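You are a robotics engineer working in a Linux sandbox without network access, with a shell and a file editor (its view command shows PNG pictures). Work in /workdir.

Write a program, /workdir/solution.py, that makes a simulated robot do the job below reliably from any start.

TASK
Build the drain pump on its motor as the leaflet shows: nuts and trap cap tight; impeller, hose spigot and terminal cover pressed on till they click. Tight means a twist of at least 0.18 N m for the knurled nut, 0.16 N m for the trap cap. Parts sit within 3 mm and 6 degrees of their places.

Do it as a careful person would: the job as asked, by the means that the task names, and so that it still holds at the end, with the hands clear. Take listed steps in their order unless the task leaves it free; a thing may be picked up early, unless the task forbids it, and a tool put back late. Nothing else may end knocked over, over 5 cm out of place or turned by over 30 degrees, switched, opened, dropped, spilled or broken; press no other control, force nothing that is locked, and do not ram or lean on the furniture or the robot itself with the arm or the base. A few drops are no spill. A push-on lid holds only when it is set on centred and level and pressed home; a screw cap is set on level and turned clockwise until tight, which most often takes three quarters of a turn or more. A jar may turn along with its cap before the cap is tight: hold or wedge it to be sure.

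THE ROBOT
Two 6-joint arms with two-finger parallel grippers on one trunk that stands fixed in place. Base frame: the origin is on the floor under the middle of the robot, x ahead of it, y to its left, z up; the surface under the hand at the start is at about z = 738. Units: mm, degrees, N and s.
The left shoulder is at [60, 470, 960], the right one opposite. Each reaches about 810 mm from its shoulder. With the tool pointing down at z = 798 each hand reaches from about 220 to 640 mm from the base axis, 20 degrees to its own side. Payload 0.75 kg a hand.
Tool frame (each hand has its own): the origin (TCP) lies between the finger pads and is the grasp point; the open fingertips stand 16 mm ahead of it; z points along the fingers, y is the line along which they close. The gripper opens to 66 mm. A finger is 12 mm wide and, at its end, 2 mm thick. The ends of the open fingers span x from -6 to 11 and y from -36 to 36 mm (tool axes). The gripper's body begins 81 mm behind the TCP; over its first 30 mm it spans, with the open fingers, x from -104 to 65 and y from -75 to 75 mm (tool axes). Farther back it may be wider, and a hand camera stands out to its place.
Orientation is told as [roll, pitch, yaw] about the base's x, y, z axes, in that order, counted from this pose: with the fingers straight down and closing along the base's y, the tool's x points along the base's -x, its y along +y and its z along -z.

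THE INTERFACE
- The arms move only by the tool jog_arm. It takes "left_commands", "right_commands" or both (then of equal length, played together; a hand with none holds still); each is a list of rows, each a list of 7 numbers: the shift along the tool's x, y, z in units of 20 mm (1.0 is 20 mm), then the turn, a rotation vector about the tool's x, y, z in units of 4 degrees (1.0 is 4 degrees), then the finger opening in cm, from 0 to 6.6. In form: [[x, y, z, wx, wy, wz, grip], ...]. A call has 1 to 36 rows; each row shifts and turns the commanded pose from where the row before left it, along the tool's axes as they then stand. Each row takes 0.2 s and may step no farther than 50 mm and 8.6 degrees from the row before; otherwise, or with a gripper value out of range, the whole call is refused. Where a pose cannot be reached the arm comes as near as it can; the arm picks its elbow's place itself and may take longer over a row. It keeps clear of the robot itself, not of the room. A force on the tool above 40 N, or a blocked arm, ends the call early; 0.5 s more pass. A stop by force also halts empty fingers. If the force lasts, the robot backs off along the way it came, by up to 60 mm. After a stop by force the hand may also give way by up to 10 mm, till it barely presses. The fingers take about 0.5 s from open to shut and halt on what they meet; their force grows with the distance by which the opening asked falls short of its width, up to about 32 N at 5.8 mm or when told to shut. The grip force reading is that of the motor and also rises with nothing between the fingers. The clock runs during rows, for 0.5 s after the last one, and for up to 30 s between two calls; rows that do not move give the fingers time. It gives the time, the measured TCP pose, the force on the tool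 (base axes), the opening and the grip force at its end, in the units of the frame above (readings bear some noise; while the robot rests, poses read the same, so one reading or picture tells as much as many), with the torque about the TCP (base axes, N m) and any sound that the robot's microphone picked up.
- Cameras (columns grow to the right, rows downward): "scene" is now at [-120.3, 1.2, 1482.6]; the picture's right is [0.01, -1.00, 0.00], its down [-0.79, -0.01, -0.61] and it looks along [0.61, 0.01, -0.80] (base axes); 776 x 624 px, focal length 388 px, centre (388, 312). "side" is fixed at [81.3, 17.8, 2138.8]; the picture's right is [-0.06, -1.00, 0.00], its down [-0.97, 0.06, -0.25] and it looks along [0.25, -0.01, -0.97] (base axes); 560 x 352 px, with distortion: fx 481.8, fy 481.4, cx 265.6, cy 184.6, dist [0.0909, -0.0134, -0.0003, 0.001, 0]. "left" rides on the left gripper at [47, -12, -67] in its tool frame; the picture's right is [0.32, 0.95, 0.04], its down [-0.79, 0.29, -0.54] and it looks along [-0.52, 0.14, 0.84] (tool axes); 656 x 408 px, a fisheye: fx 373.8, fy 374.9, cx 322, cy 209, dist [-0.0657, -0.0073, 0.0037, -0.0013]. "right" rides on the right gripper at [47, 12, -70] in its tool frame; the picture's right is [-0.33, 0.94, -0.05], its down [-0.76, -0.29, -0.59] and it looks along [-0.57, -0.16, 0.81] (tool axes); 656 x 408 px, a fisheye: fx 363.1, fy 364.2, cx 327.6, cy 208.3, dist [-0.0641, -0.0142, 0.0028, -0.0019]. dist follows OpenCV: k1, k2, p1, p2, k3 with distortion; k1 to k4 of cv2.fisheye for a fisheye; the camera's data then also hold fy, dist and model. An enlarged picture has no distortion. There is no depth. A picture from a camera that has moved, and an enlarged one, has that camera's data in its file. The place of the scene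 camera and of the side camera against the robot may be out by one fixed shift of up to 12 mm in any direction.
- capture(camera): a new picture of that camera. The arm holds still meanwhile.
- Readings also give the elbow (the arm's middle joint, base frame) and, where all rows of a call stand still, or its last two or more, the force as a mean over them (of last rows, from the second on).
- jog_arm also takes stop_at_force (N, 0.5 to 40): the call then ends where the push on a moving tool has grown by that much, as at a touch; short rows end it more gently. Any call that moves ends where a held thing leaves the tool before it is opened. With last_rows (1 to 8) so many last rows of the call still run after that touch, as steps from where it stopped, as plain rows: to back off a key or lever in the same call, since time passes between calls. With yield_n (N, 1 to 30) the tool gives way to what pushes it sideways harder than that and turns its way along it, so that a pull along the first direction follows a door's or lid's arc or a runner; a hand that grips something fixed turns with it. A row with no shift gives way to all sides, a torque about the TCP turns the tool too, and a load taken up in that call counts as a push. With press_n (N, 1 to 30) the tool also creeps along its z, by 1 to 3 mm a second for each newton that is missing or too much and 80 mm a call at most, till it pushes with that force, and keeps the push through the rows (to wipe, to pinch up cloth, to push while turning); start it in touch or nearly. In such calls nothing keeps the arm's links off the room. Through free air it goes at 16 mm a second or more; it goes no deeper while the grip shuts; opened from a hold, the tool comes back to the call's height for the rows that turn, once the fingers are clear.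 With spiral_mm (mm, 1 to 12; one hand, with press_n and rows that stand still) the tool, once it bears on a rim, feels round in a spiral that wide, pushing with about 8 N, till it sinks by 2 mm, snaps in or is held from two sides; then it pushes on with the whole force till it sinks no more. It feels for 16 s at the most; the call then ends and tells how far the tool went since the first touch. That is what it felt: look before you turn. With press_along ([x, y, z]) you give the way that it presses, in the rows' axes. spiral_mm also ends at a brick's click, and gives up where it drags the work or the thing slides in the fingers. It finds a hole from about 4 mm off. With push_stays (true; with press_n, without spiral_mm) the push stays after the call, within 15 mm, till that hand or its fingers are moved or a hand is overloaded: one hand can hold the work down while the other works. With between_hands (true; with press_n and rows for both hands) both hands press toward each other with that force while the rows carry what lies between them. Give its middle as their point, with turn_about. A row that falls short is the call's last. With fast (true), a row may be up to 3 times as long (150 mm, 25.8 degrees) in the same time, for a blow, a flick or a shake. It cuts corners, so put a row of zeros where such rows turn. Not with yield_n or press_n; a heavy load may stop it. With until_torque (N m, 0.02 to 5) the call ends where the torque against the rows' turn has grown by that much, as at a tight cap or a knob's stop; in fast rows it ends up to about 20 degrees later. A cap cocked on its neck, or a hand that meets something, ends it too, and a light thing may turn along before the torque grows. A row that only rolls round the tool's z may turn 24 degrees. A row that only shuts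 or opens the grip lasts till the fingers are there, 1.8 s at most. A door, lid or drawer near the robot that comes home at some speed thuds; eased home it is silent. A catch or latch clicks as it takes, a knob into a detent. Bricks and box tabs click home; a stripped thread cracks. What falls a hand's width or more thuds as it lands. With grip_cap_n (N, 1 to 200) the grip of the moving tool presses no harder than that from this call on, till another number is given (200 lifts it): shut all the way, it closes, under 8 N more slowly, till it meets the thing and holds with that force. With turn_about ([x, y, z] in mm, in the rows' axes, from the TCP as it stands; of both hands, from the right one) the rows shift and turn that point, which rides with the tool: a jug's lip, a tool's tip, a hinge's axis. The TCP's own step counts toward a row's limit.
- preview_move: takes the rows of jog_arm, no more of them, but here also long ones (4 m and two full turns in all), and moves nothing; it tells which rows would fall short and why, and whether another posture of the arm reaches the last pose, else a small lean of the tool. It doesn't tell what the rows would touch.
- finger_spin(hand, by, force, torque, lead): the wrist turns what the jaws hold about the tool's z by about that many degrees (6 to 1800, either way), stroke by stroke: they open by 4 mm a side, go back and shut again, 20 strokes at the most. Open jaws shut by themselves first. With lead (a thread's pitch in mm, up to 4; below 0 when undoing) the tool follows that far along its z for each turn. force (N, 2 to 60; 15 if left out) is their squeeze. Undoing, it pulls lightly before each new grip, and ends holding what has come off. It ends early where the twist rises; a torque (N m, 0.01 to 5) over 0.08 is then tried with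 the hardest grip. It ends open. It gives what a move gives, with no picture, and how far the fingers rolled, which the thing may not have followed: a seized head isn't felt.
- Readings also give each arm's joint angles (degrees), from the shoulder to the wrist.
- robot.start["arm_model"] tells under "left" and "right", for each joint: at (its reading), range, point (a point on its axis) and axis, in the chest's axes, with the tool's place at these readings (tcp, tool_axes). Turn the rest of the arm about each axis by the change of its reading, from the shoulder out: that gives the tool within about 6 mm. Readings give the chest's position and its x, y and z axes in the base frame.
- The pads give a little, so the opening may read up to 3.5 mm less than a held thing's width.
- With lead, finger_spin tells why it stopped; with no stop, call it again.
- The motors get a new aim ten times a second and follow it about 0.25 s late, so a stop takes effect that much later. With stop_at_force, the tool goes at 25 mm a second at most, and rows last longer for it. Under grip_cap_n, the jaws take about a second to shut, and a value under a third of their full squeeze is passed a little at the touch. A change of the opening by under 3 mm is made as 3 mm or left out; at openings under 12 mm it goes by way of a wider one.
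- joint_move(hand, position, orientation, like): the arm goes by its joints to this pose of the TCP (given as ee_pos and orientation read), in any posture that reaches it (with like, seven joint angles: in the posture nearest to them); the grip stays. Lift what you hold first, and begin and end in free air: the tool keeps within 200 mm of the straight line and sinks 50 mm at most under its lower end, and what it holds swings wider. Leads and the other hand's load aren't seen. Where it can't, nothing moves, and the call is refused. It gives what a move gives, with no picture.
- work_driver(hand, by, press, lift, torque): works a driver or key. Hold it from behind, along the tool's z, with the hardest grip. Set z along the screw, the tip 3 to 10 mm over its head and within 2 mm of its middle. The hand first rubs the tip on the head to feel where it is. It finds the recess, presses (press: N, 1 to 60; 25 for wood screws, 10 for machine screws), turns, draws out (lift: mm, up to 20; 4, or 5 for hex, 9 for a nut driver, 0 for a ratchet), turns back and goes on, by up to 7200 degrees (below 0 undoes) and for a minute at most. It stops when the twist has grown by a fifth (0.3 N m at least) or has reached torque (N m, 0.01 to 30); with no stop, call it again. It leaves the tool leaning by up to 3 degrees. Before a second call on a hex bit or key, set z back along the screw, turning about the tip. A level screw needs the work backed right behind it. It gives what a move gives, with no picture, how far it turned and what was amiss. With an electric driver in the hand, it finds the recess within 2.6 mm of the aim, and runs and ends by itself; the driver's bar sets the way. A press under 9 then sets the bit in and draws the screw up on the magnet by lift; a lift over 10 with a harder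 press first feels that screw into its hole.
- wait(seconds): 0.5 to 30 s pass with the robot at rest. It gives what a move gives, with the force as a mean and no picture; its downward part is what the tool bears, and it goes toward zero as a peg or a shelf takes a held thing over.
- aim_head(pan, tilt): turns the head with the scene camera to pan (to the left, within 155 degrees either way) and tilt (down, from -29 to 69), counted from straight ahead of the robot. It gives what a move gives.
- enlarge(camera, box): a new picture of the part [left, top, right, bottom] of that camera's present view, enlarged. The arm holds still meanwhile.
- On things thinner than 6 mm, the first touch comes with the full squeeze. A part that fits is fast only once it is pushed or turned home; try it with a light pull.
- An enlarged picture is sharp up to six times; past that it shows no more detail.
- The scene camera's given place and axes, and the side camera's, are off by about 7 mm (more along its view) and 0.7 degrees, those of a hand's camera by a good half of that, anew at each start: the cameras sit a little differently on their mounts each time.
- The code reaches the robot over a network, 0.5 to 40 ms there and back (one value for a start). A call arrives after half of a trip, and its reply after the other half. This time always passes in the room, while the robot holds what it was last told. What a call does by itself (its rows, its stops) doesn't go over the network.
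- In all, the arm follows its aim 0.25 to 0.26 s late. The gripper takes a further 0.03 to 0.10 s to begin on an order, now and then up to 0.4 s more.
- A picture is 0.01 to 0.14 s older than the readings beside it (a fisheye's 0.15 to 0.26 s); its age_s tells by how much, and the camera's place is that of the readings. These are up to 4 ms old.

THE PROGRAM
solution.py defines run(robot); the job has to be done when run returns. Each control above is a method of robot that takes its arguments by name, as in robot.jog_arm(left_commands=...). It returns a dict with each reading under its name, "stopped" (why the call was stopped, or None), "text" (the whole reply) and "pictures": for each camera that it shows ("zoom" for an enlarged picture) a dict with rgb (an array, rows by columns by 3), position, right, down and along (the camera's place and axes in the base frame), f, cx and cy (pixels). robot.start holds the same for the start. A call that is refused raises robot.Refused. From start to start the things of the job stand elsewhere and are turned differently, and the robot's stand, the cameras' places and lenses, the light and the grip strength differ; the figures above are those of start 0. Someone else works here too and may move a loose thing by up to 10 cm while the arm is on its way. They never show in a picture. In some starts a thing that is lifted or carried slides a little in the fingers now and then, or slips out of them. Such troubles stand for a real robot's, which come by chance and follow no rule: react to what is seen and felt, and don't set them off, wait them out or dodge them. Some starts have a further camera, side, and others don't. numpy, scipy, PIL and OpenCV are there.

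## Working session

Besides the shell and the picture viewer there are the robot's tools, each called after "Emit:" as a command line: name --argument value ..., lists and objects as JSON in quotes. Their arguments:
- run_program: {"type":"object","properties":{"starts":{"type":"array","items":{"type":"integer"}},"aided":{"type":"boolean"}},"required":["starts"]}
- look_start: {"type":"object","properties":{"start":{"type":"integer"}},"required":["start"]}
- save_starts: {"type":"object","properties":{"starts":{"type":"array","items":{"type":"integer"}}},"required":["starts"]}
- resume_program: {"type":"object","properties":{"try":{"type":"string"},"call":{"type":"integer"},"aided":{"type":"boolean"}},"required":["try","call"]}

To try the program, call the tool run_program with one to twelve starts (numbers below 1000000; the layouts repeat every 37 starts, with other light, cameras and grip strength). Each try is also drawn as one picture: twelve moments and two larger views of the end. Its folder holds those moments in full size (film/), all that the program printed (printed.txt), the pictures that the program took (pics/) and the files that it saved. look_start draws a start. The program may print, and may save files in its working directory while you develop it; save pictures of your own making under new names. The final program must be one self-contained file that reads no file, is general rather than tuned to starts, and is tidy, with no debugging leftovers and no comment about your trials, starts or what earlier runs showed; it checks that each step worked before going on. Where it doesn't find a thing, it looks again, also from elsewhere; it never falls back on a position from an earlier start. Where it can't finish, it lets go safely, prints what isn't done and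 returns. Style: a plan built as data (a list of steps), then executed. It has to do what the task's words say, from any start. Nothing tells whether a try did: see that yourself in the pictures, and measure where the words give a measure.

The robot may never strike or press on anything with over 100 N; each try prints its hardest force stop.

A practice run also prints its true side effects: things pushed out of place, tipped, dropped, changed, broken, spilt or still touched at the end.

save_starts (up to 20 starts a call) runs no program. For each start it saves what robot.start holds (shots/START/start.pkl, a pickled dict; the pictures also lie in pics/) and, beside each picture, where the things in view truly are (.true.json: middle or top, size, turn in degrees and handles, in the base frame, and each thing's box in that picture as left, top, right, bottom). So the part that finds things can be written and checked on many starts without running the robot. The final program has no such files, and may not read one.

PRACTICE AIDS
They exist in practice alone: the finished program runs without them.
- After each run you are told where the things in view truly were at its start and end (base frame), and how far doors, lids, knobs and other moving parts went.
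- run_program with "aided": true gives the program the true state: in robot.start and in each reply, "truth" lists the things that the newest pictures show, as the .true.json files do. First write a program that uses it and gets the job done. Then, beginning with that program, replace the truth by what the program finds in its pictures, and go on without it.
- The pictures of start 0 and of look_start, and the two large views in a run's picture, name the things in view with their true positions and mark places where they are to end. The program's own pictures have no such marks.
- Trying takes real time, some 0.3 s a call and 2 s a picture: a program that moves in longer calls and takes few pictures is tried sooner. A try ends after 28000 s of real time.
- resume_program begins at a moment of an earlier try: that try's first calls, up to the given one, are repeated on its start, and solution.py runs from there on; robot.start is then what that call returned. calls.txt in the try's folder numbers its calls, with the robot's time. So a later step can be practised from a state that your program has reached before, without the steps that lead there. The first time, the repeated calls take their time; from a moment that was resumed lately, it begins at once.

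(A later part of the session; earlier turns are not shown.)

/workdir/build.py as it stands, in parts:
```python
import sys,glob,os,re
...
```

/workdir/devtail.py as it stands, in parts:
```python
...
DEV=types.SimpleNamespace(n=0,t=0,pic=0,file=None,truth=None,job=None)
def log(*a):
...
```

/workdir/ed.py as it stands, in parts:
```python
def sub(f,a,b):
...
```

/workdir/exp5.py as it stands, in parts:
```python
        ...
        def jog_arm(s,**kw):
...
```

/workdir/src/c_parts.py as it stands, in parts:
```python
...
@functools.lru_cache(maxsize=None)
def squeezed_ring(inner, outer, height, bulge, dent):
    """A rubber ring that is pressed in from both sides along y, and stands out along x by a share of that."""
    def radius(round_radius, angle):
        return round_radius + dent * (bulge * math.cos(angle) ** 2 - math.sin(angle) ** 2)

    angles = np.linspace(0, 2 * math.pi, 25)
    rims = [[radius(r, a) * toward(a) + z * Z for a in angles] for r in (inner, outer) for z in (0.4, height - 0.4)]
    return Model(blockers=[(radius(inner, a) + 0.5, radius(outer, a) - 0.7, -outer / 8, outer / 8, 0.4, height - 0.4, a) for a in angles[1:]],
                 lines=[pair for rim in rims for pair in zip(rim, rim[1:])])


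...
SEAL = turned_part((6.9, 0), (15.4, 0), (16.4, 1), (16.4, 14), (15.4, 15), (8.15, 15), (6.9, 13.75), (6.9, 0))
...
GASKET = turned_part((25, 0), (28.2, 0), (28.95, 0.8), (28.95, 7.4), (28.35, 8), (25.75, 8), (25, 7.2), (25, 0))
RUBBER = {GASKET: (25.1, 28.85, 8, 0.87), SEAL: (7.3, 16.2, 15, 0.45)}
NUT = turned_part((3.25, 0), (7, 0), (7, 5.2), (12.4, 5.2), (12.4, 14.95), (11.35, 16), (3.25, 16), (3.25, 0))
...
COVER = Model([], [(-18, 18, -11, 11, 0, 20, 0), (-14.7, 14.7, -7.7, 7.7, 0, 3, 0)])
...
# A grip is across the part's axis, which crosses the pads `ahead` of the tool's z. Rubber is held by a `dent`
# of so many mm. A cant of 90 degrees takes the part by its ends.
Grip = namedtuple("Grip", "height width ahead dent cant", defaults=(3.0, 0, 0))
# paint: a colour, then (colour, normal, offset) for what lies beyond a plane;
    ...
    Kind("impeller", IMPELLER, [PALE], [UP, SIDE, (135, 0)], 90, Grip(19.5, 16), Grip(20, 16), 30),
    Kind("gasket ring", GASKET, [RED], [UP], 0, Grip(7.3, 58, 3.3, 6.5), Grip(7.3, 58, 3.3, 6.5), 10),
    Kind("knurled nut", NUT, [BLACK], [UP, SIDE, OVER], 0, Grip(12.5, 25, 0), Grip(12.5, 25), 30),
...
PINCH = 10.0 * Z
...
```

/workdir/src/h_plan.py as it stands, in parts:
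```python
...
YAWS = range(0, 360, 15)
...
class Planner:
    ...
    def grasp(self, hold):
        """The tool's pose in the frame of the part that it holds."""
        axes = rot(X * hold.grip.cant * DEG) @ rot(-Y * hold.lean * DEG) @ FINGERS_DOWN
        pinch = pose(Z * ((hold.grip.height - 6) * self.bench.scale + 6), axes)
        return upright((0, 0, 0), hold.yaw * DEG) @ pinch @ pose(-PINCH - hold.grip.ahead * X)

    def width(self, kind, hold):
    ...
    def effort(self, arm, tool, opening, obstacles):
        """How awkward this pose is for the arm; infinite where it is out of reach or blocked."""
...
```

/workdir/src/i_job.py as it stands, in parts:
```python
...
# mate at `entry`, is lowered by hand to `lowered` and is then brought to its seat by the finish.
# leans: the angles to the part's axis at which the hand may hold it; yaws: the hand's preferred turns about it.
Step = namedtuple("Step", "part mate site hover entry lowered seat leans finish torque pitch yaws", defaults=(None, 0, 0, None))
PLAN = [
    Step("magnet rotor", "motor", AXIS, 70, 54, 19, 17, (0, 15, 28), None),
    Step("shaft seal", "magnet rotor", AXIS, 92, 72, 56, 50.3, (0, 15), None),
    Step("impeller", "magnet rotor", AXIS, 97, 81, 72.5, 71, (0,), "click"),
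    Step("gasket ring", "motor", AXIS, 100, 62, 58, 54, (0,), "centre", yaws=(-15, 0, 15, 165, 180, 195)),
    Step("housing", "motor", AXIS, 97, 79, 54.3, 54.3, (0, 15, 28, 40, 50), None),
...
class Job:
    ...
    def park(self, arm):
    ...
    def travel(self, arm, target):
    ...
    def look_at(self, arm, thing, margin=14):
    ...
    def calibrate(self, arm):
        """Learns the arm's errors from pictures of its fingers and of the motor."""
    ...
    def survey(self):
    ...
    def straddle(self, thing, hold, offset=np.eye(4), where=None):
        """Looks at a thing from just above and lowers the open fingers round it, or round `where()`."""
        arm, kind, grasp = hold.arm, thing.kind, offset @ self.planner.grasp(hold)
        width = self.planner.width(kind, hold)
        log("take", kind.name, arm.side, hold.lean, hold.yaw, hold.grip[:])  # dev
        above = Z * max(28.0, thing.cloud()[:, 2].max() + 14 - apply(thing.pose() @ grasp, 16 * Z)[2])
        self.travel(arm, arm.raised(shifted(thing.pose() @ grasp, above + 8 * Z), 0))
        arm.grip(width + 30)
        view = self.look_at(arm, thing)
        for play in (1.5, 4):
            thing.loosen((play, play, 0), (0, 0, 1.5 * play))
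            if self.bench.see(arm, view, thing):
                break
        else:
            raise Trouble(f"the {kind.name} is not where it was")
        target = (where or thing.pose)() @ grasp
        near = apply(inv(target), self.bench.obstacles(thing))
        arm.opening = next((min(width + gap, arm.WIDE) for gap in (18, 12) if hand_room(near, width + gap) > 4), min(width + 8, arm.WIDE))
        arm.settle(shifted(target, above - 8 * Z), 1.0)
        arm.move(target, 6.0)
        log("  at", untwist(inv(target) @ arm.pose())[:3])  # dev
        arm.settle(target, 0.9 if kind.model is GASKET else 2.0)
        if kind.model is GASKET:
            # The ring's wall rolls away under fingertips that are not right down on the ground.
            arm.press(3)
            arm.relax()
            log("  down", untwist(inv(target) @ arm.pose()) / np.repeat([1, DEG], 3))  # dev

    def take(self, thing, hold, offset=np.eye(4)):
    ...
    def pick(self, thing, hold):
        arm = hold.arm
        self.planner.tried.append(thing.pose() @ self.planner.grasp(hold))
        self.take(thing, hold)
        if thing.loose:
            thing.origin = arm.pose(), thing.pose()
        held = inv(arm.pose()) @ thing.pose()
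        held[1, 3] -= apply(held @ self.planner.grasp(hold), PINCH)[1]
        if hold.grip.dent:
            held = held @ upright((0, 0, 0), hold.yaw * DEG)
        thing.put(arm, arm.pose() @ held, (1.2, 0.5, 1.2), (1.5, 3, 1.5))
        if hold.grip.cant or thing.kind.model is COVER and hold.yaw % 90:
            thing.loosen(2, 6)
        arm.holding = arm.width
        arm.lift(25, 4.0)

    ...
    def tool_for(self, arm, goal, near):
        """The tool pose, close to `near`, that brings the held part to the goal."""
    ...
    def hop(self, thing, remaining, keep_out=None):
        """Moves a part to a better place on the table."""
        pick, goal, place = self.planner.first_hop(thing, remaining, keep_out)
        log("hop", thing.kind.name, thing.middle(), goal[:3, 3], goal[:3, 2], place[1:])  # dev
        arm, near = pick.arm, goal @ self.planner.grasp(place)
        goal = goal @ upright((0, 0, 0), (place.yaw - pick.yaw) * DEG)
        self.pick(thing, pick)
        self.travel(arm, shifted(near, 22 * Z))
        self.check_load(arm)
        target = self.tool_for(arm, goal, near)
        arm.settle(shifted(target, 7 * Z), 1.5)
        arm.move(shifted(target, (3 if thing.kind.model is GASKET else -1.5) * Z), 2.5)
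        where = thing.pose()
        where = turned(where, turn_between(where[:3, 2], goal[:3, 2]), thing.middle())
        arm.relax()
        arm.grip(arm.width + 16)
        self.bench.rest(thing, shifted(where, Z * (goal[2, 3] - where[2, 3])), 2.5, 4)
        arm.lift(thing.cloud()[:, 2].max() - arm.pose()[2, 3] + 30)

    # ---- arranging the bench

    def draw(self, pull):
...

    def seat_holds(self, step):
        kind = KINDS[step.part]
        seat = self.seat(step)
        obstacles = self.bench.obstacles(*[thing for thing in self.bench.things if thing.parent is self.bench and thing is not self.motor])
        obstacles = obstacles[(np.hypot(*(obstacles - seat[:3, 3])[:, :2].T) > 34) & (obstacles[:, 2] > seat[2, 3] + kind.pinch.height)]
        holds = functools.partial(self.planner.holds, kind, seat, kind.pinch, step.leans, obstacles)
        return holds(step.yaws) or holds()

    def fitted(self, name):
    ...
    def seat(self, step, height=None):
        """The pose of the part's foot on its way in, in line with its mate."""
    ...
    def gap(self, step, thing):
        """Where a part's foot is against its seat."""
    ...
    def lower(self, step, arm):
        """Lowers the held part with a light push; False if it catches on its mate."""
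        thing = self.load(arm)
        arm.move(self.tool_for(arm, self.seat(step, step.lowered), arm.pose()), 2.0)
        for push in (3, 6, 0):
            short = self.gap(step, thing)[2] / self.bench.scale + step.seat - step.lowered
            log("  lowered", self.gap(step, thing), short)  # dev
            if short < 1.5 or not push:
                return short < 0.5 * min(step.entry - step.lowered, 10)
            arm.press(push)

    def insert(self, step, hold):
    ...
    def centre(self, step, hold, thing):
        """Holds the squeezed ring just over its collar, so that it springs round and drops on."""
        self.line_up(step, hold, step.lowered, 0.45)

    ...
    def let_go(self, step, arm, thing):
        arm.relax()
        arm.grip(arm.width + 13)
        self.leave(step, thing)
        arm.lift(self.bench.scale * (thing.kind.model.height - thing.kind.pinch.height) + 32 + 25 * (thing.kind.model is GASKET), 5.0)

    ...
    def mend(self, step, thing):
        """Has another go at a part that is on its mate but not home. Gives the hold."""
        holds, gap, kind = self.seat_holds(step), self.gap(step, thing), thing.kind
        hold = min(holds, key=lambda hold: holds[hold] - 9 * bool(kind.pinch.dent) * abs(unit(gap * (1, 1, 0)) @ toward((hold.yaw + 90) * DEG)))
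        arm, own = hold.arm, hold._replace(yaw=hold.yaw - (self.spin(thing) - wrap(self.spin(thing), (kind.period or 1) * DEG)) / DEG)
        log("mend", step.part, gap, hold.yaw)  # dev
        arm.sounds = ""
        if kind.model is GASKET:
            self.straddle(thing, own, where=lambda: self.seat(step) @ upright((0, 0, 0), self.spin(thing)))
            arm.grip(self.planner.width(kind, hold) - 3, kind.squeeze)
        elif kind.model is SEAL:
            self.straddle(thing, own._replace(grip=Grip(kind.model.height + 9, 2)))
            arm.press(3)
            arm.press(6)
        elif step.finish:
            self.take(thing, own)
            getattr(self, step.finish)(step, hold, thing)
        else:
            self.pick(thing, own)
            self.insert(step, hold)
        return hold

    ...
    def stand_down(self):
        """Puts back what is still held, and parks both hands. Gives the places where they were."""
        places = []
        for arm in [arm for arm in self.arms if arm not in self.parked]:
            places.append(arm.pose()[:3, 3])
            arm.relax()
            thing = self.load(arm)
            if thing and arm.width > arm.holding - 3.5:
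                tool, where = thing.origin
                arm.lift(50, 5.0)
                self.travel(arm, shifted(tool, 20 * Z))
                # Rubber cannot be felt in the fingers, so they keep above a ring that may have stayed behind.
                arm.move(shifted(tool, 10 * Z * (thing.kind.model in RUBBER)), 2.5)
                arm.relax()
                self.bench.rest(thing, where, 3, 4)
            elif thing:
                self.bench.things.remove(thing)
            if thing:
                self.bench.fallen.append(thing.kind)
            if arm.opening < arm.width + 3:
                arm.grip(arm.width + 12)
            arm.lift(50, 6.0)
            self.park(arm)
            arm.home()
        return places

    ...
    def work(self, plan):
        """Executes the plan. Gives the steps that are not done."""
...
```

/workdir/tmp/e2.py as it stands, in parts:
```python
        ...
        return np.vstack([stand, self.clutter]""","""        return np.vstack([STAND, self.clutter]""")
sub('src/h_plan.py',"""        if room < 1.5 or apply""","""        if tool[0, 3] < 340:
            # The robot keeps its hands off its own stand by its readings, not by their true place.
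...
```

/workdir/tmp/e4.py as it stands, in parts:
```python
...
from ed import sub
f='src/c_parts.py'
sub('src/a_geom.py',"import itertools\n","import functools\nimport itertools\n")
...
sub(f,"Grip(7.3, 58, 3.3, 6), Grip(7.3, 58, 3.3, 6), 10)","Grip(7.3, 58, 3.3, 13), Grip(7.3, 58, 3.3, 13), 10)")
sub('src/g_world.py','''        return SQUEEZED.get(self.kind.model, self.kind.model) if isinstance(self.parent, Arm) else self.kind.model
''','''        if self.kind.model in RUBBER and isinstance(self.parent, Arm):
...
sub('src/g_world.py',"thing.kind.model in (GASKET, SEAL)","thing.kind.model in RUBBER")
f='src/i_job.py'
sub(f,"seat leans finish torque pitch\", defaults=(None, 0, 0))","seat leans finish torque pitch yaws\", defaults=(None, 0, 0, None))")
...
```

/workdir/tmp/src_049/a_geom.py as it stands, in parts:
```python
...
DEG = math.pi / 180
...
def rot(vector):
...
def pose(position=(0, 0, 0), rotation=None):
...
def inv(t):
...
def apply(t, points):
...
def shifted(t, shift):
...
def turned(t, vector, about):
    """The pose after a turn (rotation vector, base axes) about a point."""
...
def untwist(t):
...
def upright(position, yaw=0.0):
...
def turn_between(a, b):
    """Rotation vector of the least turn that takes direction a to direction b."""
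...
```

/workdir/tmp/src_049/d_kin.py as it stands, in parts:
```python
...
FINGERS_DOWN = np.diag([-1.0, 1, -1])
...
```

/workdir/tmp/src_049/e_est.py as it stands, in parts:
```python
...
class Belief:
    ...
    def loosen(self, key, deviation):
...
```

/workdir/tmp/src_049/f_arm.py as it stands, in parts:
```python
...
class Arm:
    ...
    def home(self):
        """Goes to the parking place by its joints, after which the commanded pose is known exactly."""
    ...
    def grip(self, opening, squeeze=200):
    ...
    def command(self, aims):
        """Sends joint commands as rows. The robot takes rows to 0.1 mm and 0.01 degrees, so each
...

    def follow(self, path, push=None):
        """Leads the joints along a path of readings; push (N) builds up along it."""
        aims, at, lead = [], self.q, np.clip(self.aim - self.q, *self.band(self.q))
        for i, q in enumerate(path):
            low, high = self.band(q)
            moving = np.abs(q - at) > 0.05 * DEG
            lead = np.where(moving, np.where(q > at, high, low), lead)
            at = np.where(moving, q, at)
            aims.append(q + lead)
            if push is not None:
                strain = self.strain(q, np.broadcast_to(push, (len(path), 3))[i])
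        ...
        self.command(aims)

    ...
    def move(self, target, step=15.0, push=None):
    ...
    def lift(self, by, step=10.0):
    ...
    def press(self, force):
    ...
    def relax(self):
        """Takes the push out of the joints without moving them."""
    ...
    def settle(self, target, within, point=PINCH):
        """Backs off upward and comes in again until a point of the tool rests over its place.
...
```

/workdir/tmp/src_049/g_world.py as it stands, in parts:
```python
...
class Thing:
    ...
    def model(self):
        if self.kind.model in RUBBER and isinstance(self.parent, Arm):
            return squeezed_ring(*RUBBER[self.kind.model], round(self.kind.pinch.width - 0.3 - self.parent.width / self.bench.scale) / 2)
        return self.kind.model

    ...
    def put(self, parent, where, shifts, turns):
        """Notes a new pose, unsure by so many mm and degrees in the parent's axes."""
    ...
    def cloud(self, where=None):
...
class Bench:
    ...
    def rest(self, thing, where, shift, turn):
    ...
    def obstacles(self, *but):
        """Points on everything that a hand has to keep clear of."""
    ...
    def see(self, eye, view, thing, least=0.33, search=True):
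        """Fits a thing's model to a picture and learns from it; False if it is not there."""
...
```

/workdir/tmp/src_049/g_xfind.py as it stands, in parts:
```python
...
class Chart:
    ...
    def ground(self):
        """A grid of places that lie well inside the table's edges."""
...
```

```bash
cd /workdir && cat > exp10.py <<'EOF'
def ring_truth():
    t=[t for t in DEV.truth or [] if t['name']=='gasket ring']
    return t[0] if t else None
def experiment(robot):
    job=Job(robot)
    for arm in job.arms:
        arm.home(); job.parked.add(arm)
    job.survey(); arm=job.arms[0]; job.calibrate(arm)
    thing=next(t for t in job.bench.things if t.kind.model is GASKET)
    for w,tip,lean in TRIALS:
        s=job.bench.scale
        def grasp_of(yaw):
            axes=rot(-Y*lean*DEG)@FINGERS_DOWN
            return upright((0,0,0),yaw*DEG)@pose((0,27*s,tip+4.7*math.sin(lean*DEG)),axes)@pose((-3.4,0,-16))
        ob=job.bench.obstacles(thing)
        E={yaw:job.planner.effort(arm,shifted(thing.pose()@grasp_of(yaw),2*Z),14,ob) for yaw in YAWS}
        yaw=min(E,key=E.get); grasp=grasp_of(yaw)
        if E[yaw]==math.inf: continue
        job.travel(arm,shifted(thing.pose()@grasp,36*Z)); arm.grip(34)
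        thing.loosen((8,8,0),0)
        view=job.look_at(arm,thing)
        if not job.bench.see(arm,view,thing,0.25):
            log('EXP LOST',ring_truth()); return
        target=thing.pose()@grasp; where=thing.pose(); arm.opening=14
        arm.settle(shifted(target,14*Z),1.0); arm.move(target,4.0); arm.settle(target,0.7)
        if tip<1: arm.press(3); arm.relax()
        at=untwist(inv(target)@arm.pose())[:3]
        try: arm.grip(w*s,200)
        except Trouble as e: log('EXP stop',e)
        w0=arm.width; f0=arm.reply['left_finger_force']; held=inv(arm.pose())@where; down=arm.pose()
        thing.put(arm,thing.pose(),3,8)
        out=[]
        def measure():
            thing.loosen(2,5)
            ok=job.bench.see(arm,job.look_at(arm,thing,14),thing,0.25)
            d=inv(arm.pose()@held)@thing.pose(); R=upright((0,0,0),yaw*DEG)
            axis=(inv(R)@d)[:3,2]/DEG; p=apply(R,(0,27*s,4)); t=ring_truth()
            out.append('%s pic%d droop %.0f roll %.0f slid %.1f tz %s'%('ok' if ok else 'NO',DEV.pic,-axis[1],axis[0],-(apply(d,p)-p)[2],t and round(t['centre'][2]-apply(arm.pose()@held,4*s*Z)[2])))
        try:
            arm.lift(35,4); measure(); p=arm.pose()
            for i in range(2): arm.move(shifted(p,(-40,70,30)),40); arm.move(p,40)
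            robot.wait(seconds=30); measure()
            arm.move(shifted(down,3*Z),4.0)
        except Trouble as e: out.append(str(e))
        log('EXP w %.1f tip %.0f lean %d | y %.1f z %.1f w %.1f %.1f f %.1f |'%(w,tip,lean,at[1],-at[2],w0,arm.width,f0),' | '.join(out))
        arm.relax(); arm.grip(8); job.bench.rest(thing,where,3,3); arm.lift(35,5)
EOF
python build.py all devtail.py exp10.py "TRIALS=[(2.2,0,0),(2.2,2.5,0),(2.2,1,28),(1.5,0,0),(1.5,2.5,0),(1.5,1,28),(0.8,0,0),(0.8,2.5,0),(0,0,0),(0,2.5,0)]" "run=guarded(spied(experiment))"
```

```text
import ok 1947 lines
```

Emit:
run_program --starts '[2,17,12,0]' --aided true

```text
start 2: the program ran to its end; ended at 633 s after 259 calls; force stops 0; side effects: none; picture: runs/051_start2/film.png
truly, at the start (base frame, mm): pump motor middle [366.0, -43.0, 806.0], turned 87.0 degrees; magnet rotor middle [317.0, 391.0, 778.0], turned 15.0 degrees; shaft seal middle [345.0, -280.0, 752.0]; gasket ring middle [475.0, 308.0, 747.0]; pump housing middle [489.0, 125.0, 785.0], turned 82.0 degrees; check valve middle [366.0, 96.0, 758.0], turned -90.0 degrees; coin strainer middle [572.0, -119.0, 765.0], turned -45.0 degrees; impeller middle [342.0, -441.0, 755.0], turned 41.0 degrees; knurled nut middle [451.0, 443.0, 752.0], turned 34.0 degrees; knurled nut middle [403.0, 191.0, 752.0], turned 102.0 degrees; knurled nut middle [231.0, -289.0, 752.0], turned -34.0 degrees; hose spigot middle [244.0, -339.0, 761.0], turned -176.0 degrees; trap cap middle [558.0, -414.0, 759.0], turned 13.0 degrees; terminal cover middle [417.0, -258.0, 754.0], turned 31.0 degrees; rotor block middle [331.0, 216.0, 754.0], turned -129.0 degrees
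truly, at the end (base frame, mm): pump motor middle [366.0, -43.0, 806.0], turned 87.0 degrees; magnet rotor middle [317.0, 391.0, 778.0], turned 15.0 degrees; shaft seal middle [345.0, -280.0, 752.0]; gasket ring middle [505.0, 358.0, 747.0]; pump housing middle [489.0, 125.0, 785.0], turned 82.0 degrees; check valve middle [366.0, 96.0, 758.0], turned -90.0 degrees; coin strainer middle [572.0, -119.0, 765.0], turned -45.0 degrees; impeller middle [342.0, -441.0, 755.0], turned 41.0 degrees; knurled nut middle [451.0, 443.0, 752.0], turned 34.0 degrees; knurled nut middle [403.0, 191.0, 752.0], turned 102.0 degrees; knurled nut middle [231.0, -289.0, 752.0], turned -34.0 degrees; hose spigot middle [244.0, -339.0, 761.0], turned -176.0 degrees; trap cap middle [558.0, -414.0, 759.0], turned 13.0 degrees; terminal cover middle [417.0, -258.0, 754.0], turned 31.0 degrees; grease can middle [779.0, 403.0, 819.0], turned -130.0 degrees; rotor block middle [331.0, 216.0, 754.0], turned -129.0 degrees

start 17: the program ran to its end; ended at 316 s after 142 calls; force stops 0; side effects: dp gasket is still touched; picture: runs/051_start17/film.png
truly, at the start (base frame, mm): pump motor middle [297.0, 35.0, 808.0], turned 173.0 degrees; magnet rotor middle [524.0, 354.0, 782.0], turned 84.0 degrees; shaft seal middle [433.0, -96.0, 757.0]; gasket ring middle [337.0, 461.0, 753.0]; pump housing middle [409.0, 236.0, 788.0], turned -98.0 degrees; check valve middle [440.0, -11.0, 763.0], turned -73.0 degrees; coin strainer middle [252.0, -145.0, 770.0], turned 173.0 degrees; impeller middle [424.0, -330.0, 761.0], turned -103.0 degrees; knurled nut middle [307.0, 361.0, 758.0], turned -4.0 degrees; knurled nut middle [246.0, 462.0, 758.0], turned 44.0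 degrees; knurled nut middle [231.0, -268.0, 758.0], turned 77.0 degrees; hose spigot middle [439.0, -212.0, 766.0], turned -125.0 degrees; trap cap middle [537.0, -256.0, 764.0], turned 62.0 degrees; terminal cover middle [559.0, -148.0, 760.0], turned -122.0 degrees; rotor block middle [285.0, 219.0, 780.0], turned 94.0 degrees
truly, at the end (base frame, mm): pump motor middle [297.0, 35.0, 808.0], turned 173.0 degrees; magnet rotor middle [524.0, 354.0, 782.0], turned 84.0 degrees; shaft seal middle [433.0, -96.0, 757.0]; gasket ring middle [340.0, 492.0, 777.0]; pump housing middle [409.0, 236.0, 788.0], turned -98.0 degrees; check valve middle [440.0, -11.0, 763.0], turned -73.0 degrees; coin strainer middle [252.0, -145.0, 770.0], turned 173.0 degrees; impeller middle [424.0, -330.0, 761.0], turned -103.0 degrees; knurled nut middle [307.0, 361.0, 758.0], turned -4.0 degrees; knurled nut middle [246.0, 462.0, 758.0], turned 44.0 degrees; knurled nut middle [231.0, -268.0, 758.0], turned 77.0 degrees; hose spigot middle [439.0, -212.0, 766.0], turned -125.0 degrees; trap cap middle [537.0, -256.0, 764.0], turned 62.0 degrees; terminal cover middle [559.0, -148.0, 760.0], turned -122.0 degrees; rotor block middle [285.0, 219.0, 780.0], turned 94.0 degrees; grease can middle [734.0, 470.0, 825.0], turned -72.0 degrees

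start 12: the program ran to its end; ended at 674 s after 277 calls; force stops 0; side effects: none; picture: runs/051_start12/film.png
truly, at the start (base frame, mm): pump motor middle [407.0, -17.0, 795.0], turned 127.0 degrees; magnet rotor middle [546.0, 69.0, 772.0], turned 76.0 degrees; shaft seal middle [423.0, -199.0, 749.0]; gasket ring middle [296.0, 398.0, 746.0]; pump housing middle [520.0, 243.0, 777.0], turned 50.0 degrees; check valve middle [326.0, 292.0, 754.0], turned -4.0 degrees; coin strainer middle [550.0, 2.0, 761.0], turned -90.0 degrees; impeller middle [653.0, -216.0, 752.0], turned -101.0 degrees; knurled nut middle [543.0, -212.0, 749.0], turned 8.0 degrees; knurled nut middle [595.0, -83.0, 749.0], turned -80.0 degrees; knurled nut middle [485.0, 364.0, 749.0], turned -160.0 degrees; hose spigot middle [453.0, -306.0, 757.0], turned -78.0 degrees; trap cap middle [400.0, -381.0, 755.0], turned 140.0 degrees; terminal cover middle [538.0, -290.0, 751.0], turned 134.0 degrees; rotor block middle [375.0, 182.0, 751.0], turned -29.0 degrees; leaflet middle [756.0, 58.0, 873.0], turned -84.0 degrees
truly, at the end (base frame, mm): pump motor middle [407.0, -17.0, 795.0], turned 127.0 degrees; magnet rotor middle [546.0, 69.0, 772.0], turned 76.0 degrees; shaft seal middle [423.0, -199.0, 749.0]; gasket ring middle [342.0, 430.0, 746.0]; pump housing middle [520.0, 243.0, 777.0], turned 50.0 degrees; check valve middle [326.0, 292.0, 754.0], turned -4.0 degrees; coin strainer middle [550.0, 2.0, 761.0], turned -90.0 degrees; impeller middle [653.0, -216.0, 752.0], turned -101.0 degrees; knurled nut middle [543.0, -212.0, 749.0], turned 8.0 degrees; knurled nut middle [595.0, -83.0, 749.0], turned -80.0 degrees; knurled nut middle [485.0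, 364.0, 749.0], turned -160.0 degrees; hose spigot middle [453.0, -306.0, 757.0], turned -78.0 degrees; trap cap middle [400.0, -381.0, 755.0], turned 140.0 degrees; terminal cover middle [538.0, -290.0, 751.0], turned 134.0 degrees; rotor block middle [375.0, 182.0, 751.0], turned -29.0 degrees

start 0: the program ran to its end; ended at 624 s after 255 calls; force stops 0; side effects: none; picture: runs/051_start0/film.png
truly, at the start (base frame, mm): pump motor middle [507.0, -54.0, 796.0], turned 87.0 degrees; magnet rotor middle [453.0, 54.0, 770.0], turned 55.0 degrees; shaft seal middle [367.0, -342.0, 746.0]; gasket ring middle [343.0, 322.0, 742.0]; pump housing middle [629.0, 175.0, 776.0], turned -157.0 degrees; check valve middle [437.0, -190.0, 751.0], turned 127.0 degrees; coin strainer middle [389.0, -230.0, 758.0], turned 20.0 degrees; impeller middle [314.0, -90.0, 749.0], turned 75.0 degrees; knurled nut middle [501.0, -404.0, 746.0], turned -140.0 degrees; knurled nut middle [351.0, -13.0, 746.0], turned 32.0 degrees; knurled nut middle [315.0, -311.0, 746.0], turned -152.0 degrees; hose spigot middle [585.0, 367.0, 755.0], turned -65.0 degrees; trap cap middle [565.0, -214.0, 753.0], turned -40.0 degrees; terminal cover middle [437.0, 140.0, 748.0], turned -31.0 degrees; rotor block middle [353.0, 61.0, 748.0], turned -73.0 degrees
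truly, at the end (base frame, mm): pump motor middle [507.0, -54.0, 796.0], turned 87.0 degrees; magnet rotor middle [453.0, 54.0, 770.0], turned 55.0 degrees; shaft seal middle [367.0, -342.0, 746.0]; gasket ring middle [343.0, 337.0, 742.0]; pump housing middle [629.0, 175.0, 776.0], turned -157.0 degrees; check valve middle [437.0, -190.0, 751.0], turned 127.0 degrees; coin strainer middle [389.0, -230.0, 758.0], turned 20.0 degrees; impeller middle [314.0, -90.0, 749.0], turned 75.0 degrees; knurled nut middle [501.0, -404.0, 746.0], turned -140.0 degrees; knurled nut middle [351.0, -13.0, 746.0], turned 32.0 degrees; knurled nut middle [315.0, -311.0, 746.0], turned -152.0 degrees; hose spigot middle [585.0, 367.0, 755.0], turned -65.0 degrees; trap cap middle [565.0, -214.0, 753.0], turned -40.0 degrees; terminal cover middle [437.0, 140.0, 748.0], turned -31.0 degrees; rotor block middle [353.0, 61.0, 748.0], turned -73.0 degrees
```

```bash
cd /workdir && for s in 2 17 12 0; do echo "== $s"; grep EXP runs/051_start$s/log.txt | cut -d' ' -f4- | sed 's/droop/d/g; s/roll/r/g; s/slid/s/g; s/pic//g' | cut -c1-170; done
```

```text
== 2
w 2.2 tip 0 lean 0 | y 0.6 z 1.0 w 2.4 2.4 f 0.8 | NO 9 d -0 r -0 s -0.0 tz -2 | NO 10 d -0 r -0 s -0.0 tz -1
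w 2.2 tip 2 lean 0 | y 0.3 z 0.2 w 3.1 2.6 f 0.0 | NO 12 d -0 r -0 s -0.0 tz 3 | NO 13 d -0 r -0 s -0.0 tz 6
w 2.2 tip 1 lean 28 | y 0.2 z 0.2 w 2.4 2.4 f 0.5 | NO 15 d 0 r -0 s 0.0 tz -4 | NO 16 d 0 r -0 s 0.0 tz -4
w 1.5 tip 0 lean 0 | y -0.3 z 0.6 w 0.0 1.9 f 30.6 | NO 18 d -0 r -0 s -0.0 tz -1 | NO 19 d -0 r -0 s -0.0 tz -1
w 1.5 tip 2 lean 0 | y 0.2 z -0.3 w 1.9 1.9 f 1.5 | NO 21 d -0 r -0 s -0.0 tz -2 | NO 22 d -0 r -0 s -0.0 tz -3
w 1.5 tip 1 lean 28 | y -0.4 z -0.1 w 2.0 2.0 f 2.3 | NO 24 d 0 r -0 s 0.0 tz -4 | NO 25 d 0 r -0 s 0.0 tz -4
w 0.8 tip 0 lean 0 | y -0.1 z 0.5 w 0.0 0.0 f 29.7 | NO 27 d -0 r -0 s 0.0 tz -1 | NO 28 d 0 r -0 s 0.0 tz -1
w 0.8 tip 2 lean 0 | y 0.1 z -0.8 w 0.0 0.0 f 29.0 | NO 30 d 0 r -0 s 0.0 tz -4 | NO 31 d 0 r -0 s 0.0 tz -3
w 0.0 tip 0 lean 0 | y -0.0 z 0.4 w 0.0 0.0 f 32.3 | NO 33 d 0 r -0 s 0.0 tz -3 | NO 34 d 0 r -0 s 0.0 tz -2
w 0.0 tip 2 lean 0 | y 0.4 z 0.3 w 0.0 0.0 f 27.5 | NO 36 d -0 r -0 s -0.0 tz -2 | NO 37 d -0 r -0 s 0.0 tz -1
== 17
w 2.2 tip 0 lean 0 | y 0.8 z 1.5 w 2.4 2.2 f 0.3 | NO 9 d -0 r 0 s -0.0 tz -4 | NO 10 d -0 r 0 s -0.0 tz -4
w 2.2 tip 2 lean 0 | y -0.3 z -0.1 w 2.4 2.4 f 0.5 | NO 12 d -0 r 0 s -0.0 tz -4 | NO 13 d -0 r 0 s -0.0 tz -3
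w 2.2 tip 1 lean 28 | y -0.3 z 0.5 w 2.2 2.0 f 1.0 | NO 15 d -0 r 0 s -0.0 tz -2 | NO 16 d -0 r 0 s -0.0 tz -2
w 1.5 tip 0 lean 0 | y -0.7 z 1.7 w 1.1 1.8 f 7.8 | NO 18 d -0 r 0 s -0.0 tz -4 | NO 19 d -0 r 0 s -0.0 tz -4
LOST {'name': 'gasket ring', 'centre': [340.0, 492.0, 777.0], 'corners': [[367.0, 484.0, 782.0], [341.0, 520.0, 779.0], [312.0, 500.0, 772.0], [332.0, 466.0, 774.0]], 'to
== 12
w 2.2 tip 0 lean 0 | y 0.3 z 0.8 w 2.5 2.3 f 1.7 | NO 9 d 0 r -0 s 0.0 tz -1 | NO 10 d 0 r -0 s 0.0 tz 0
w 2.2 tip 2 lean 0 | y -0.1 z -0.9 w 2.1 2.1 f 3.0 | NO 12 d 0 r -0 s 0.0 tz 0 | NO 13 d 0 r -0 s 0.0 tz 0
w 2.2 tip 1 lean 28 | y 0.2 z 0.5 w 2.5 2.5 f 0.9 | NO 15 d 0 r 0 s 0.0 tz -4 | ok 16 d 12 r -6 s -2.6 tz -4
w 1.5 tip 0 lean 0 | y 0.4 z 0.1 w 2.3 2.5 f 4.8 | NO 18 d 0 r -0 s 0.0 tz -3 | NO 19 d 0 r -0 s 0.0 tz -4
w 1.5 tip 2 lean 0 | y 0.0 z -0.4 w 2.3 0.0 f 1.4 | NO 21 d 0 r -0 s 0.0 tz -11 | NO 22 d 0 r -0 s 0.0 tz -10
stop the left arm was stopped in row 2 (left hand): the held thing left the tool; the commanded pose is now the measured one
w 1.5 tip 1 lean 28 | y 0.7 z -0.0 w 2.1 1.5 f 0.6 | NO 24 d 0 r 0 s 0.0 tz 5 | NO 25 d 0 r 0 s 0.0 tz 5
w 0.8 tip 0 lean 0 | y 0.6 z 0.8 w 0.2 0.0 f 32.4 | NO 27 d 0 r -0 s 0.0 tz 0 | NO 28 d 0 r -0 s 0.0 tz 0
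w 0.8 tip 2 lean 0 | y -0.2 z 0.9 w 0.0 0.0 f 27.4 | NO 30 d 0 r -0 s 0.0 tz 2 | NO 31 d 0 r -0 s 0.0 tz 1
w 0.0 tip 0 lean 0 | y -0.2 z 0.8 w 0.2 0.0 f 32.0 | NO 33 d 0 r -0 s 0.0 tz 4 | NO 34 d 0 r -0 s 0.0 tz 4
w 0.0 tip 2 lean 0 | y -0.1 z 0.8 w 0.0 0.0 f 30.6 | NO 36 d 0 r -0 s 0.0 tz -1 | NO 37 d 0 r -0 s 0.0 tz -2
== 0
w 2.2 tip 0 lean 0 | y -0.4 z 0.8 w 2.6 2.6 f 2.8 | NO 9 d 0 r -0 s 0.0 tz -2 | NO 10 d 0 r -0 s 0.0 tz -2
w 2.2 tip 2 lean 0 | y -0.4 z -0.5 w 2.6 2.6 f 1.6 | NO 12 d 0 r -0 s 0.0 tz -3 | NO 13 d 0 r -0 s 0.0 tz -3
w 2.2 tip 1 lean 28 | y 0.2 z -0.0 w 2.6 2.6 f 2.8 | NO 15 d 0 r 0 s 0.0 tz -2 | NO 16 d 0 r 0 s 0.0 tz -2
w 1.5 tip 0 lean 0 | y 0.4 z 0.6 w 2.2 2.2 f 3.3 | NO 18 d 0 r -0 s -0.0 tz -3 | NO 19 d 0 r -0 s -0.0 tz -2
w 1.5 tip 2 lean 0 | y 0.2 z -0.2 w 2.2 2.2 f 3.9 | NO 21 d 0 r -0 s -0.0 tz -3 | NO 22 d 0 r -0 s -0.0 tz -2
w 1.5 tip 1 lean 28 | y -0.0 z -0.1 w 2.9 2.2 f 5.4 | NO 24 d 0 r -0 s 0.0 tz -3 | NO 25 d 0 r -0 s 0.0 tz -4
w 0.8 tip 0 lean 0 | y 0.5 z 0.2 w 0.6 0.3 f 31.0 | NO 27 d 0 r -0 s 0.0 tz -1 | NO 28 d 0 r -0 s 0.0 tz -1
w 0.8 tip 2 lean 0 | y -0.3 z -0.4 w 0.0 0.0 f 28.0 | NO 30 d 0 r -0 s 0.0 tz -1 | NO 31 d 0 r -0 s -0.0 tz 0
w 0.0 tip 0 lean 0 | y 0.5 z 0.1 w 0.3 0.3 f 31.9 | NO 33 d 0 r -0 s 0.0 tz 1 | NO 34 d 0 r -0 s 0.0 tz 1
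w 0.0 tip 2 lean 0 | y -0.4 z -0.4 w 0.0 0.0 f 28.2 | NO 36 d 0 r -0 s 0.0 tz -3 | NO 37 d 0 r -0 s 0.0 tz -2
```

```bash
cd /workdir && cat mont.py | head -20; python mont.py 6 230 runs/051_start2/v/{010,013,016,019,028,034}.jpg runs/051_start12/v/{010,022,025,028,034,037}.jpg runs/051_start17/v/{010,016,017,019,020}.jpg runs/051_start0/v/034.jpg
```

```text
import sys,cv2,numpy as np,glob
def mont(ims,cols,w,out='tmp/g.png',labels=None):
    L=[]
    for i,im in enumerate(ims):
        if isinstance(im,str):
            lab=im.split('/')[-1]; im=cv2.imread(im)
        else: lab=labels[i] if labels else str(i)
        im=cv2.resize(im,(w,int(round(im.shape[0]*w/im.shape[1]))),interpolation=cv2.INTER_AREA if w<im.shape[1] else cv2.INTER_CUBIC)
        cv2.putText(im,lab,(2,12),0,0.45,(0,0,0),3);cv2.putText(im,lab,(2,12),0,0.45,(0,255,255),1)
        L.append(im)
    h=max(i.shape[0] for i in L)
    L=[np.pad(i,((0,h-i.shape[0]),(0,0),(0,0))) for i in L]
    while len(L)%cols: L.append(np.zeros_like(L[0]))
    cv2.imwrite(out,np.vstack([np.hstack(L[i:i+cols]) for i in range(0,len(L),cols)]))
if __name__=='__main__':
    mont(sys.argv[3:],int(sys.argv[1]),int(sys.argv[2]))
```

View /workdir/tmp/g.png

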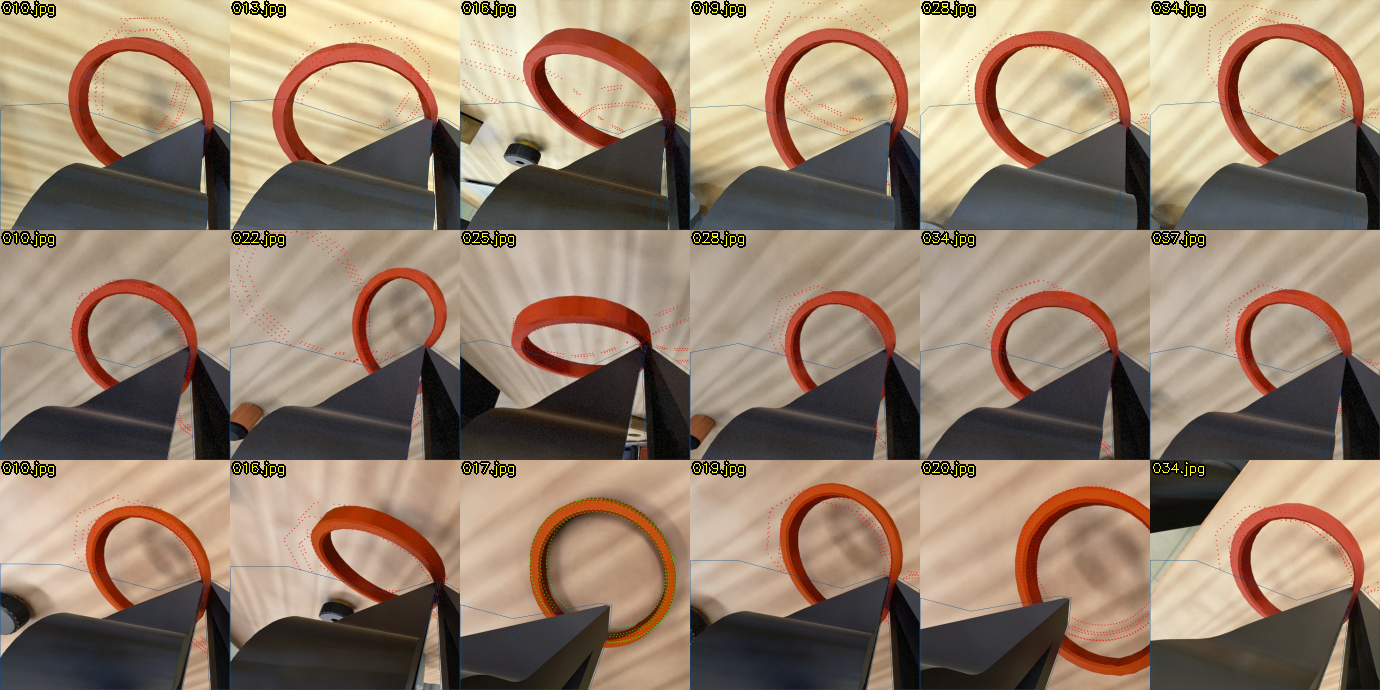

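```bash
cd /workdir && tail -14 runs/051_start17/calls.txt | cut -c1-150; cat > solution.py <<'EOF'
import numpy as np
def run(robot):
    def rep(tag,r):
        T=robot.capture(camera='left').get('truth') or []
        t=[t for t in T if t['name']=='gasket ring']
        print(tag,r['left_ee_pos'],r['left_width'],t and t[0]['centre'],r.get('heard'),r['stopped'])
    rep('start',robot.start)
    rep('wait',robot.wait(seconds=20))
    g=0.8
    rep('roll',robot.jog_arm(left_commands=[[0,0,0,0,0,s*5.9,g] for s in (1,-1,-1,1,1,-1,-1,1)]))
    rep('wide',robot.jog_arm(left_commands=[[0,0,0,0,0,0,6.6]]*6))
    rep('narrow',robot.jog_arm(left_commands=[[0,0,0,0,0,0,2.0]]*6))
    rep('shake',robot.jog_arm(left_commands=[[0,0,s*2.4,0,0,0,2.0] for s in (-1,1,-1,1,-1,1)]))
    rep('pinch',robot.jog_arm(left_commands=[[0,0,0,0,0,0,.3]]*4+[[0,0,0,0,0,0,2.0]]*4))
EOF
```

```text
129 271.9 s jog_arm
130 273.0 s jog_arm
131 274.1 s jog_arm
132 304.6 s wait
133 305.6 s wait
134 305.6 s enlarge
135 307.9 s jog_arm
136 308.8 s jog_arm
137 309.9 s jog_arm
138 312.1 s jog_arm
139 313.4 s jog_arm
140 314.5 s jog_arm
141 315.5 s wait
142 315.5 s enlarge
```

Emit:
resume_program --try "051_start17" --call 138 --aided true

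```text
start 17: the program ran to its end; ended at 343 s after 13 calls; force stops 0; side effects: none; picture: runs/052_start17/film.png
truly, at the start (base frame, mm): pump motor middle [297.0, 35.0, 808.0], turned 173.0 degrees; magnet rotor middle [524.0, 354.0, 782.0], turned 84.0 degrees; shaft seal middle [433.0, -96.0, 757.0]; gasket ring middle [337.0, 461.0, 753.0]; pump housing middle [409.0, 236.0, 788.0], turned -98.0 degrees; check valve middle [440.0, -11.0, 763.0], turned -73.0 degrees; coin strainer middle [252.0, -145.0, 770.0], turned 173.0 degrees; impeller middle [424.0, -330.0, 761.0], turned -103.0 degrees; knurled nut middle [307.0, 361.0, 758.0], turned -4.0 degrees; knurled nut middle [246.0, 462.0, 758.0], turned 44.0 degrees; knurled nut middle [231.0, -268.0, 758.0], turned 77.0 degrees; hose spigot middle [439.0, -212.0, 766.0], turned -125.0 degrees; trap cap middle [537.0, -256.0, 764.0], turned 62.0 degrees; terminal cover middle [559.0, -148.0, 760.0], turned -122.0 degrees; rotor block middle [285.0, 219.0, 780.0], turned 94.0 degrees
truly, at the end (base frame, mm): pump motor middle [297.0, 35.0, 808.0], turned 173.0 degrees; magnet rotor middle [524.0, 354.0, 782.0], turned 84.0 degrees; shaft seal middle [433.0, -96.0, 757.0]; gasket ring middle [327.0, 494.0, 753.0]; pump housing middle [409.0, 236.0, 788.0], turned -98.0 degrees; check valve middle [440.0, -11.0, 763.0], turned -73.0 degrees; coin strainer middle [252.0, -145.0, 770.0], turned 173.0 degrees; impeller middle [424.0, -330.0, 761.0], turned -103.0 degrees; knurled nut middle [307.0, 361.0, 758.0], turned -4.0 degrees; knurled nut middle [246.0, 462.0, 758.0], turned 44.0 degrees; knurled nut middle [231.0, -268.0, 758.0], turned 77.0 degrees; hose spigot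 middle [439.0, -212.0, 766.0], turned -125.0 degrees; trap cap middle [537.0, -256.0, 764.0], turned 62.0 degrees; terminal cover middle [559.0, -148.0, 760.0], turned -122.0 degrees; rotor block middle [285.0, 219.0, 780.0], turned 94.0 degrees; grease can middle [734.0, 470.0, 825.0], turned -72.0 degrees
start [348.6, 486.8, 799.4] 7.5 [325.0, 480.0, 777.0] None None
wait [348.8, 486.7, 799.8] 7.5 [325.0, 479.0, 778.0] None None
roll [350.4, 488.1, 801.5] 7.5 [327.0, 494.0, 753.0] None None
wide [350.4, 488.0, 801.5] 66.0 [327.0, 494.0, 753.0] None None
narrow [350.5, 487.9, 801.5] 20.5 [327.0, 494.0, 753.0] None None
shake [359.3, 485.8, 811.0] 20.5 [327.0, 494.0, 753.0] None None
pinch [360.4, 485.8, 809.2] 19.8 [327.0, 494.0, 753.0] None None
```

```bash
cd /workdir && grep -c aside src/c_parts.py
cp -r src tmp/src_050 && cat > tmp/e.py <<'EOF'
import sys; sys.path.insert(0,'/workdir')
from ed import sub
J='src/i_job.py'; P='src/h_plan.py'; C='src/c_parts.py'; W='src/g_world.py'
sub(C,'Grip(7.3, 58, 3.3, 6.5), Grip(7.3, 58, 3.3, 6.5), 10)','Grip(8, 4, 3, 1.7, 8, 27), Grip(7.7, 4, 3, 1.7, 0, 27))')
sub(C,'''# of so many mm. A cant of 90 degrees takes the part by its ends.
Grip = namedtuple("Grip", "height width ahead dent cant", defaults=(3.0, 0, 0))''',
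'''# of so many mm. A cant of 90 degrees takes the part by its ends. A ring is taken by its wall, `aside` of its axis.
Grip = namedtuple("Grip", "height width ahead dent cant aside", defaults=(3.0, 0, 0, 0))''')
sub(C,'RUBBER = {GASKET: (25.1, 28.85, 8, 0.87), SEAL: (7.3, 16.2, 15, 0.45)}','RUBBER = (GASKET, SEAL)')
sub(C,'''def squeezed_ring(inner, outer, height, bulge, dent):
    """A rubber ring that is pressed in from both sides along y, and stands out along x by a share of that."""
    def radius(round_radius, angle):
        return round_radius + dent * (bulge * math.cos(angle) ** 2 - math.sin(angle) ** 2)
''','''def squeezed_seal(dent, inner=7.3, outer=16.2, height=15):
    """The shaft seal when it is pressed in from both sides along y, so that it bulges along x."""
    def radius(round_radius, angle):
        return round_radius + dent * (0.45 * math.cos(angle) ** 2 - math.sin(angle) ** 2)
''')
sub(W,'''        if self.kind.model in RUBBER and isinstance(self.parent, Arm):
            return squeezed_ring(*RUBBER[self.kind.model], round(''','''        if self.kind.model is SEAL and isinstance(self.parent, Arm):
            return squeezed_seal(round(''')
sub(P,'''        axes = rot(X * hold.grip.cant * DEG) @ rot(-Y * hold.lean * DEG) @ FINGERS_DOWN
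        pinch = pose(Z * ((hold.grip.height - 6) * self.bench.scale + 6), axes)
        return upright((0, 0, 0), hold.yaw * DEG) @ pinch @ pose(-PINCH - hold.grip.ahead * X)
''','''        grip, side, scale = hold.grip, hold.arm.sign, self.bench.scale
        axes = rot(-X * side * grip.cant * DEG) @ rot(-Y * hold.lean * DEG) @ FINGERS_DOWN
        pinch = pose((0, side * grip.aside * scale, (grip.height - 6) * scale + 6), axes)
        return upright((0, 0, 0), hold.yaw * DEG) @ pinch @ pose(-PINCH - grip.ahead * X)
''')
sub(J,'100, 62, 58, 54, (0,), "centre", yaws=(-15, 0, 15, 165, 180, 195))','106, 63, 57.5, 54, (0, 15), "centre", yaws=(0, 90, 180, 270))')
sub(J,"yaws: the hand's preferred turns about it.","yaws: the turns about it, where\n# not all will do (a finger has to pass between the impeller's blades).")
sub(J,'''        holds = functools.partial(self.planner.holds, kind, seat, kind.pinch, step.leans, obstacles)
        return holds(step.yaws) or holds()
''','''        return self.planner.holds(kind, seat, grip or kind.pinch, step.leans, obstacles, None if grip else step.yaws)
''')
sub(J,'def seat_holds(self, step):','def seat_holds(self, step, grip=None):')
sub(J,'''        arm.opening = next((min(width + gap, arm.WIDE) for gap in (18, 12) if''','''        arm.opening = next((min(width + gap, arm.WIDE) for gap in (18, 12)[width < 6:] if''')
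sub(J,'''        arm.settle(target, 0.9 if kind.model is GASKET else 2.0)
        if kind.model is GASKET:
            # The ring's wall rolls away under fingertips that are not right down on the ground.
            arm.press(3)
            arm.relax()
            log("  down", untwist(inv(target) @ arm.pose()) / np.repeat([1, DEG], 3))  # dev
''','''        arm.settle(target, 0.7 if kind.model is GASKET else 2.0)
''')
sub(J,'''        if hold.grip.cant or thing.kind.model is COVER and hold.yaw % 90:
            thing.loosen(2, 6)
''','''        if hold.grip.aside:
            thing.loosen((3, 1.5, 4), 8)
        elif hold.grip.cant or thing.kind.model is COVER and hold.yaw % 90:
            thing.loosen(2, 6)
''')
sub(J,'''        held = inv(arm.pose()) @ thing.pose()
        r = (inv(goal) @ near @ held)[:3, :3]
''','''        held = inv(arm.pose()) @ thing.pose()
        if thing.kind.model is GASKET:
            # However it hangs, the ring swings level about the fingertips when it is let go.
            level = turned(near @ held, turn_between((near @ held)[:3, 2], goal[:3, 2]), apply(near, 16 * Z))
            return shifted(near, (goal - level)[:3, 3])
        r = (inv(goal) @ near @ held)[:3, :3]
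''')
sub(J,'''        arm.move(shifted(target, (3 if thing.kind.model is GASKET else -1.5) * Z), 2.5)
''','''        arm.move(shifted(target, (2 if thing.kind.model is GASKET else -1.5) * Z), 2.5)
''')
sub(J,'''        arm.lift(thing.cloud()[:, 2].max() - arm.pose()[2, 3] + 30)
''','''        arm.lift(thing.cloud()[:, 2].max() - arm.pose()[2, 3] + 30)
        if thing.kind.model is GASKET:
            arm.shake()
''')
sub('src/f_arm.py','''    def follow(self''','''    def shake(self):
        """Rolls to and fro, which sheds rubber that clings to a finger."""
        self.command([self.aim + (0, 0, 0, 0, 0, by * DEG) for by in (16, -16, 16, -16, 16, -16, 0)])

    def follow(self''')
sub(J,'''        arm.move(self.tool_for(arm, self.seat(step, step.lowered), arm.pose()), 2.0)
        for push in (3, 6, 0):
            short = self.gap(step, thing)[2] / self.bench.scale + step.seat - step.lowered
''','''        target = self.tool_for(arm, self.seat(step, step.lowered), arm.pose())
        arm.move(target, 2.0)
        for push in (3, 6, 0):
            short = (apply(arm.pose(), PINCH) - apply(target, PINCH))[2] / self.bench.scale
''')
sub(J,'"""Holds the squeezed ring just over its collar, so that it springs round and drops on."""','"""Holds the ring just over its collar, so that it drops on."""')
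sub(J,'''        arm.grip(arm.width + 13)
        self.leave''','''        arm.grip(arm.width + (5.5 if thing.kind.model is GASKET else 13))
        self.leave''')
sub(J,'''        holds, gap, kind = self.seat_holds(step), self.gap(step, thing), thing.kind
''','''        gap, kind = self.gap(step, thing), thing.kind
        holds = self.seat_holds(step, Grip(7.3, 58) if kind.model is GASKET else None)
''')
sub(J,'''            arm.lift(50, 6.0)
            self.park(arm)
''','''            if thing and thing.kind.model is GASKET:
                arm.shake()
            arm.lift(50, 6.0)
            self.park(arm)
''')
EOF
python tmp/e.py && grep -n "JOINT_" src/d_kin.py && cat > exp9.py <<'EOF'
def experiment(robot):
    job=Job(robot); job.work(PLAN[:5])
EOF
python build.py all devtail.py "run=guarded(spied(run))" && V=1 timeout 500 python dry.py 2>&1 | sed 's/ .*|rin/ /; s/|hou.*//' | tr '\n' ';'
```

```text
0
8:JOINT_LOW = np.array([-170, -98, 14, -170, -100, -172]) * DEG
9:JOINT_HIGH = np.array([170, 69.5, 173, 170, 122, 172]) * DEG
10:JOINT_MARGIN = np.array([8, 2, 8, 8, 8, 6]) * DEG
import ok 1908 lines
0  l0 R ;1  L15 ;2  L15 ;3  l0 R ;4  L ;5  L ;6  L ;7  L ;8  l0 R ;9  l0 R ;10  L ;11  L ;12  L15 ;13  l0 R15 ;14  l15 R ;15  l0 R ;16  l0 R15 ;17  L ;18  l0 R ;19  l0 R15 ;
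```

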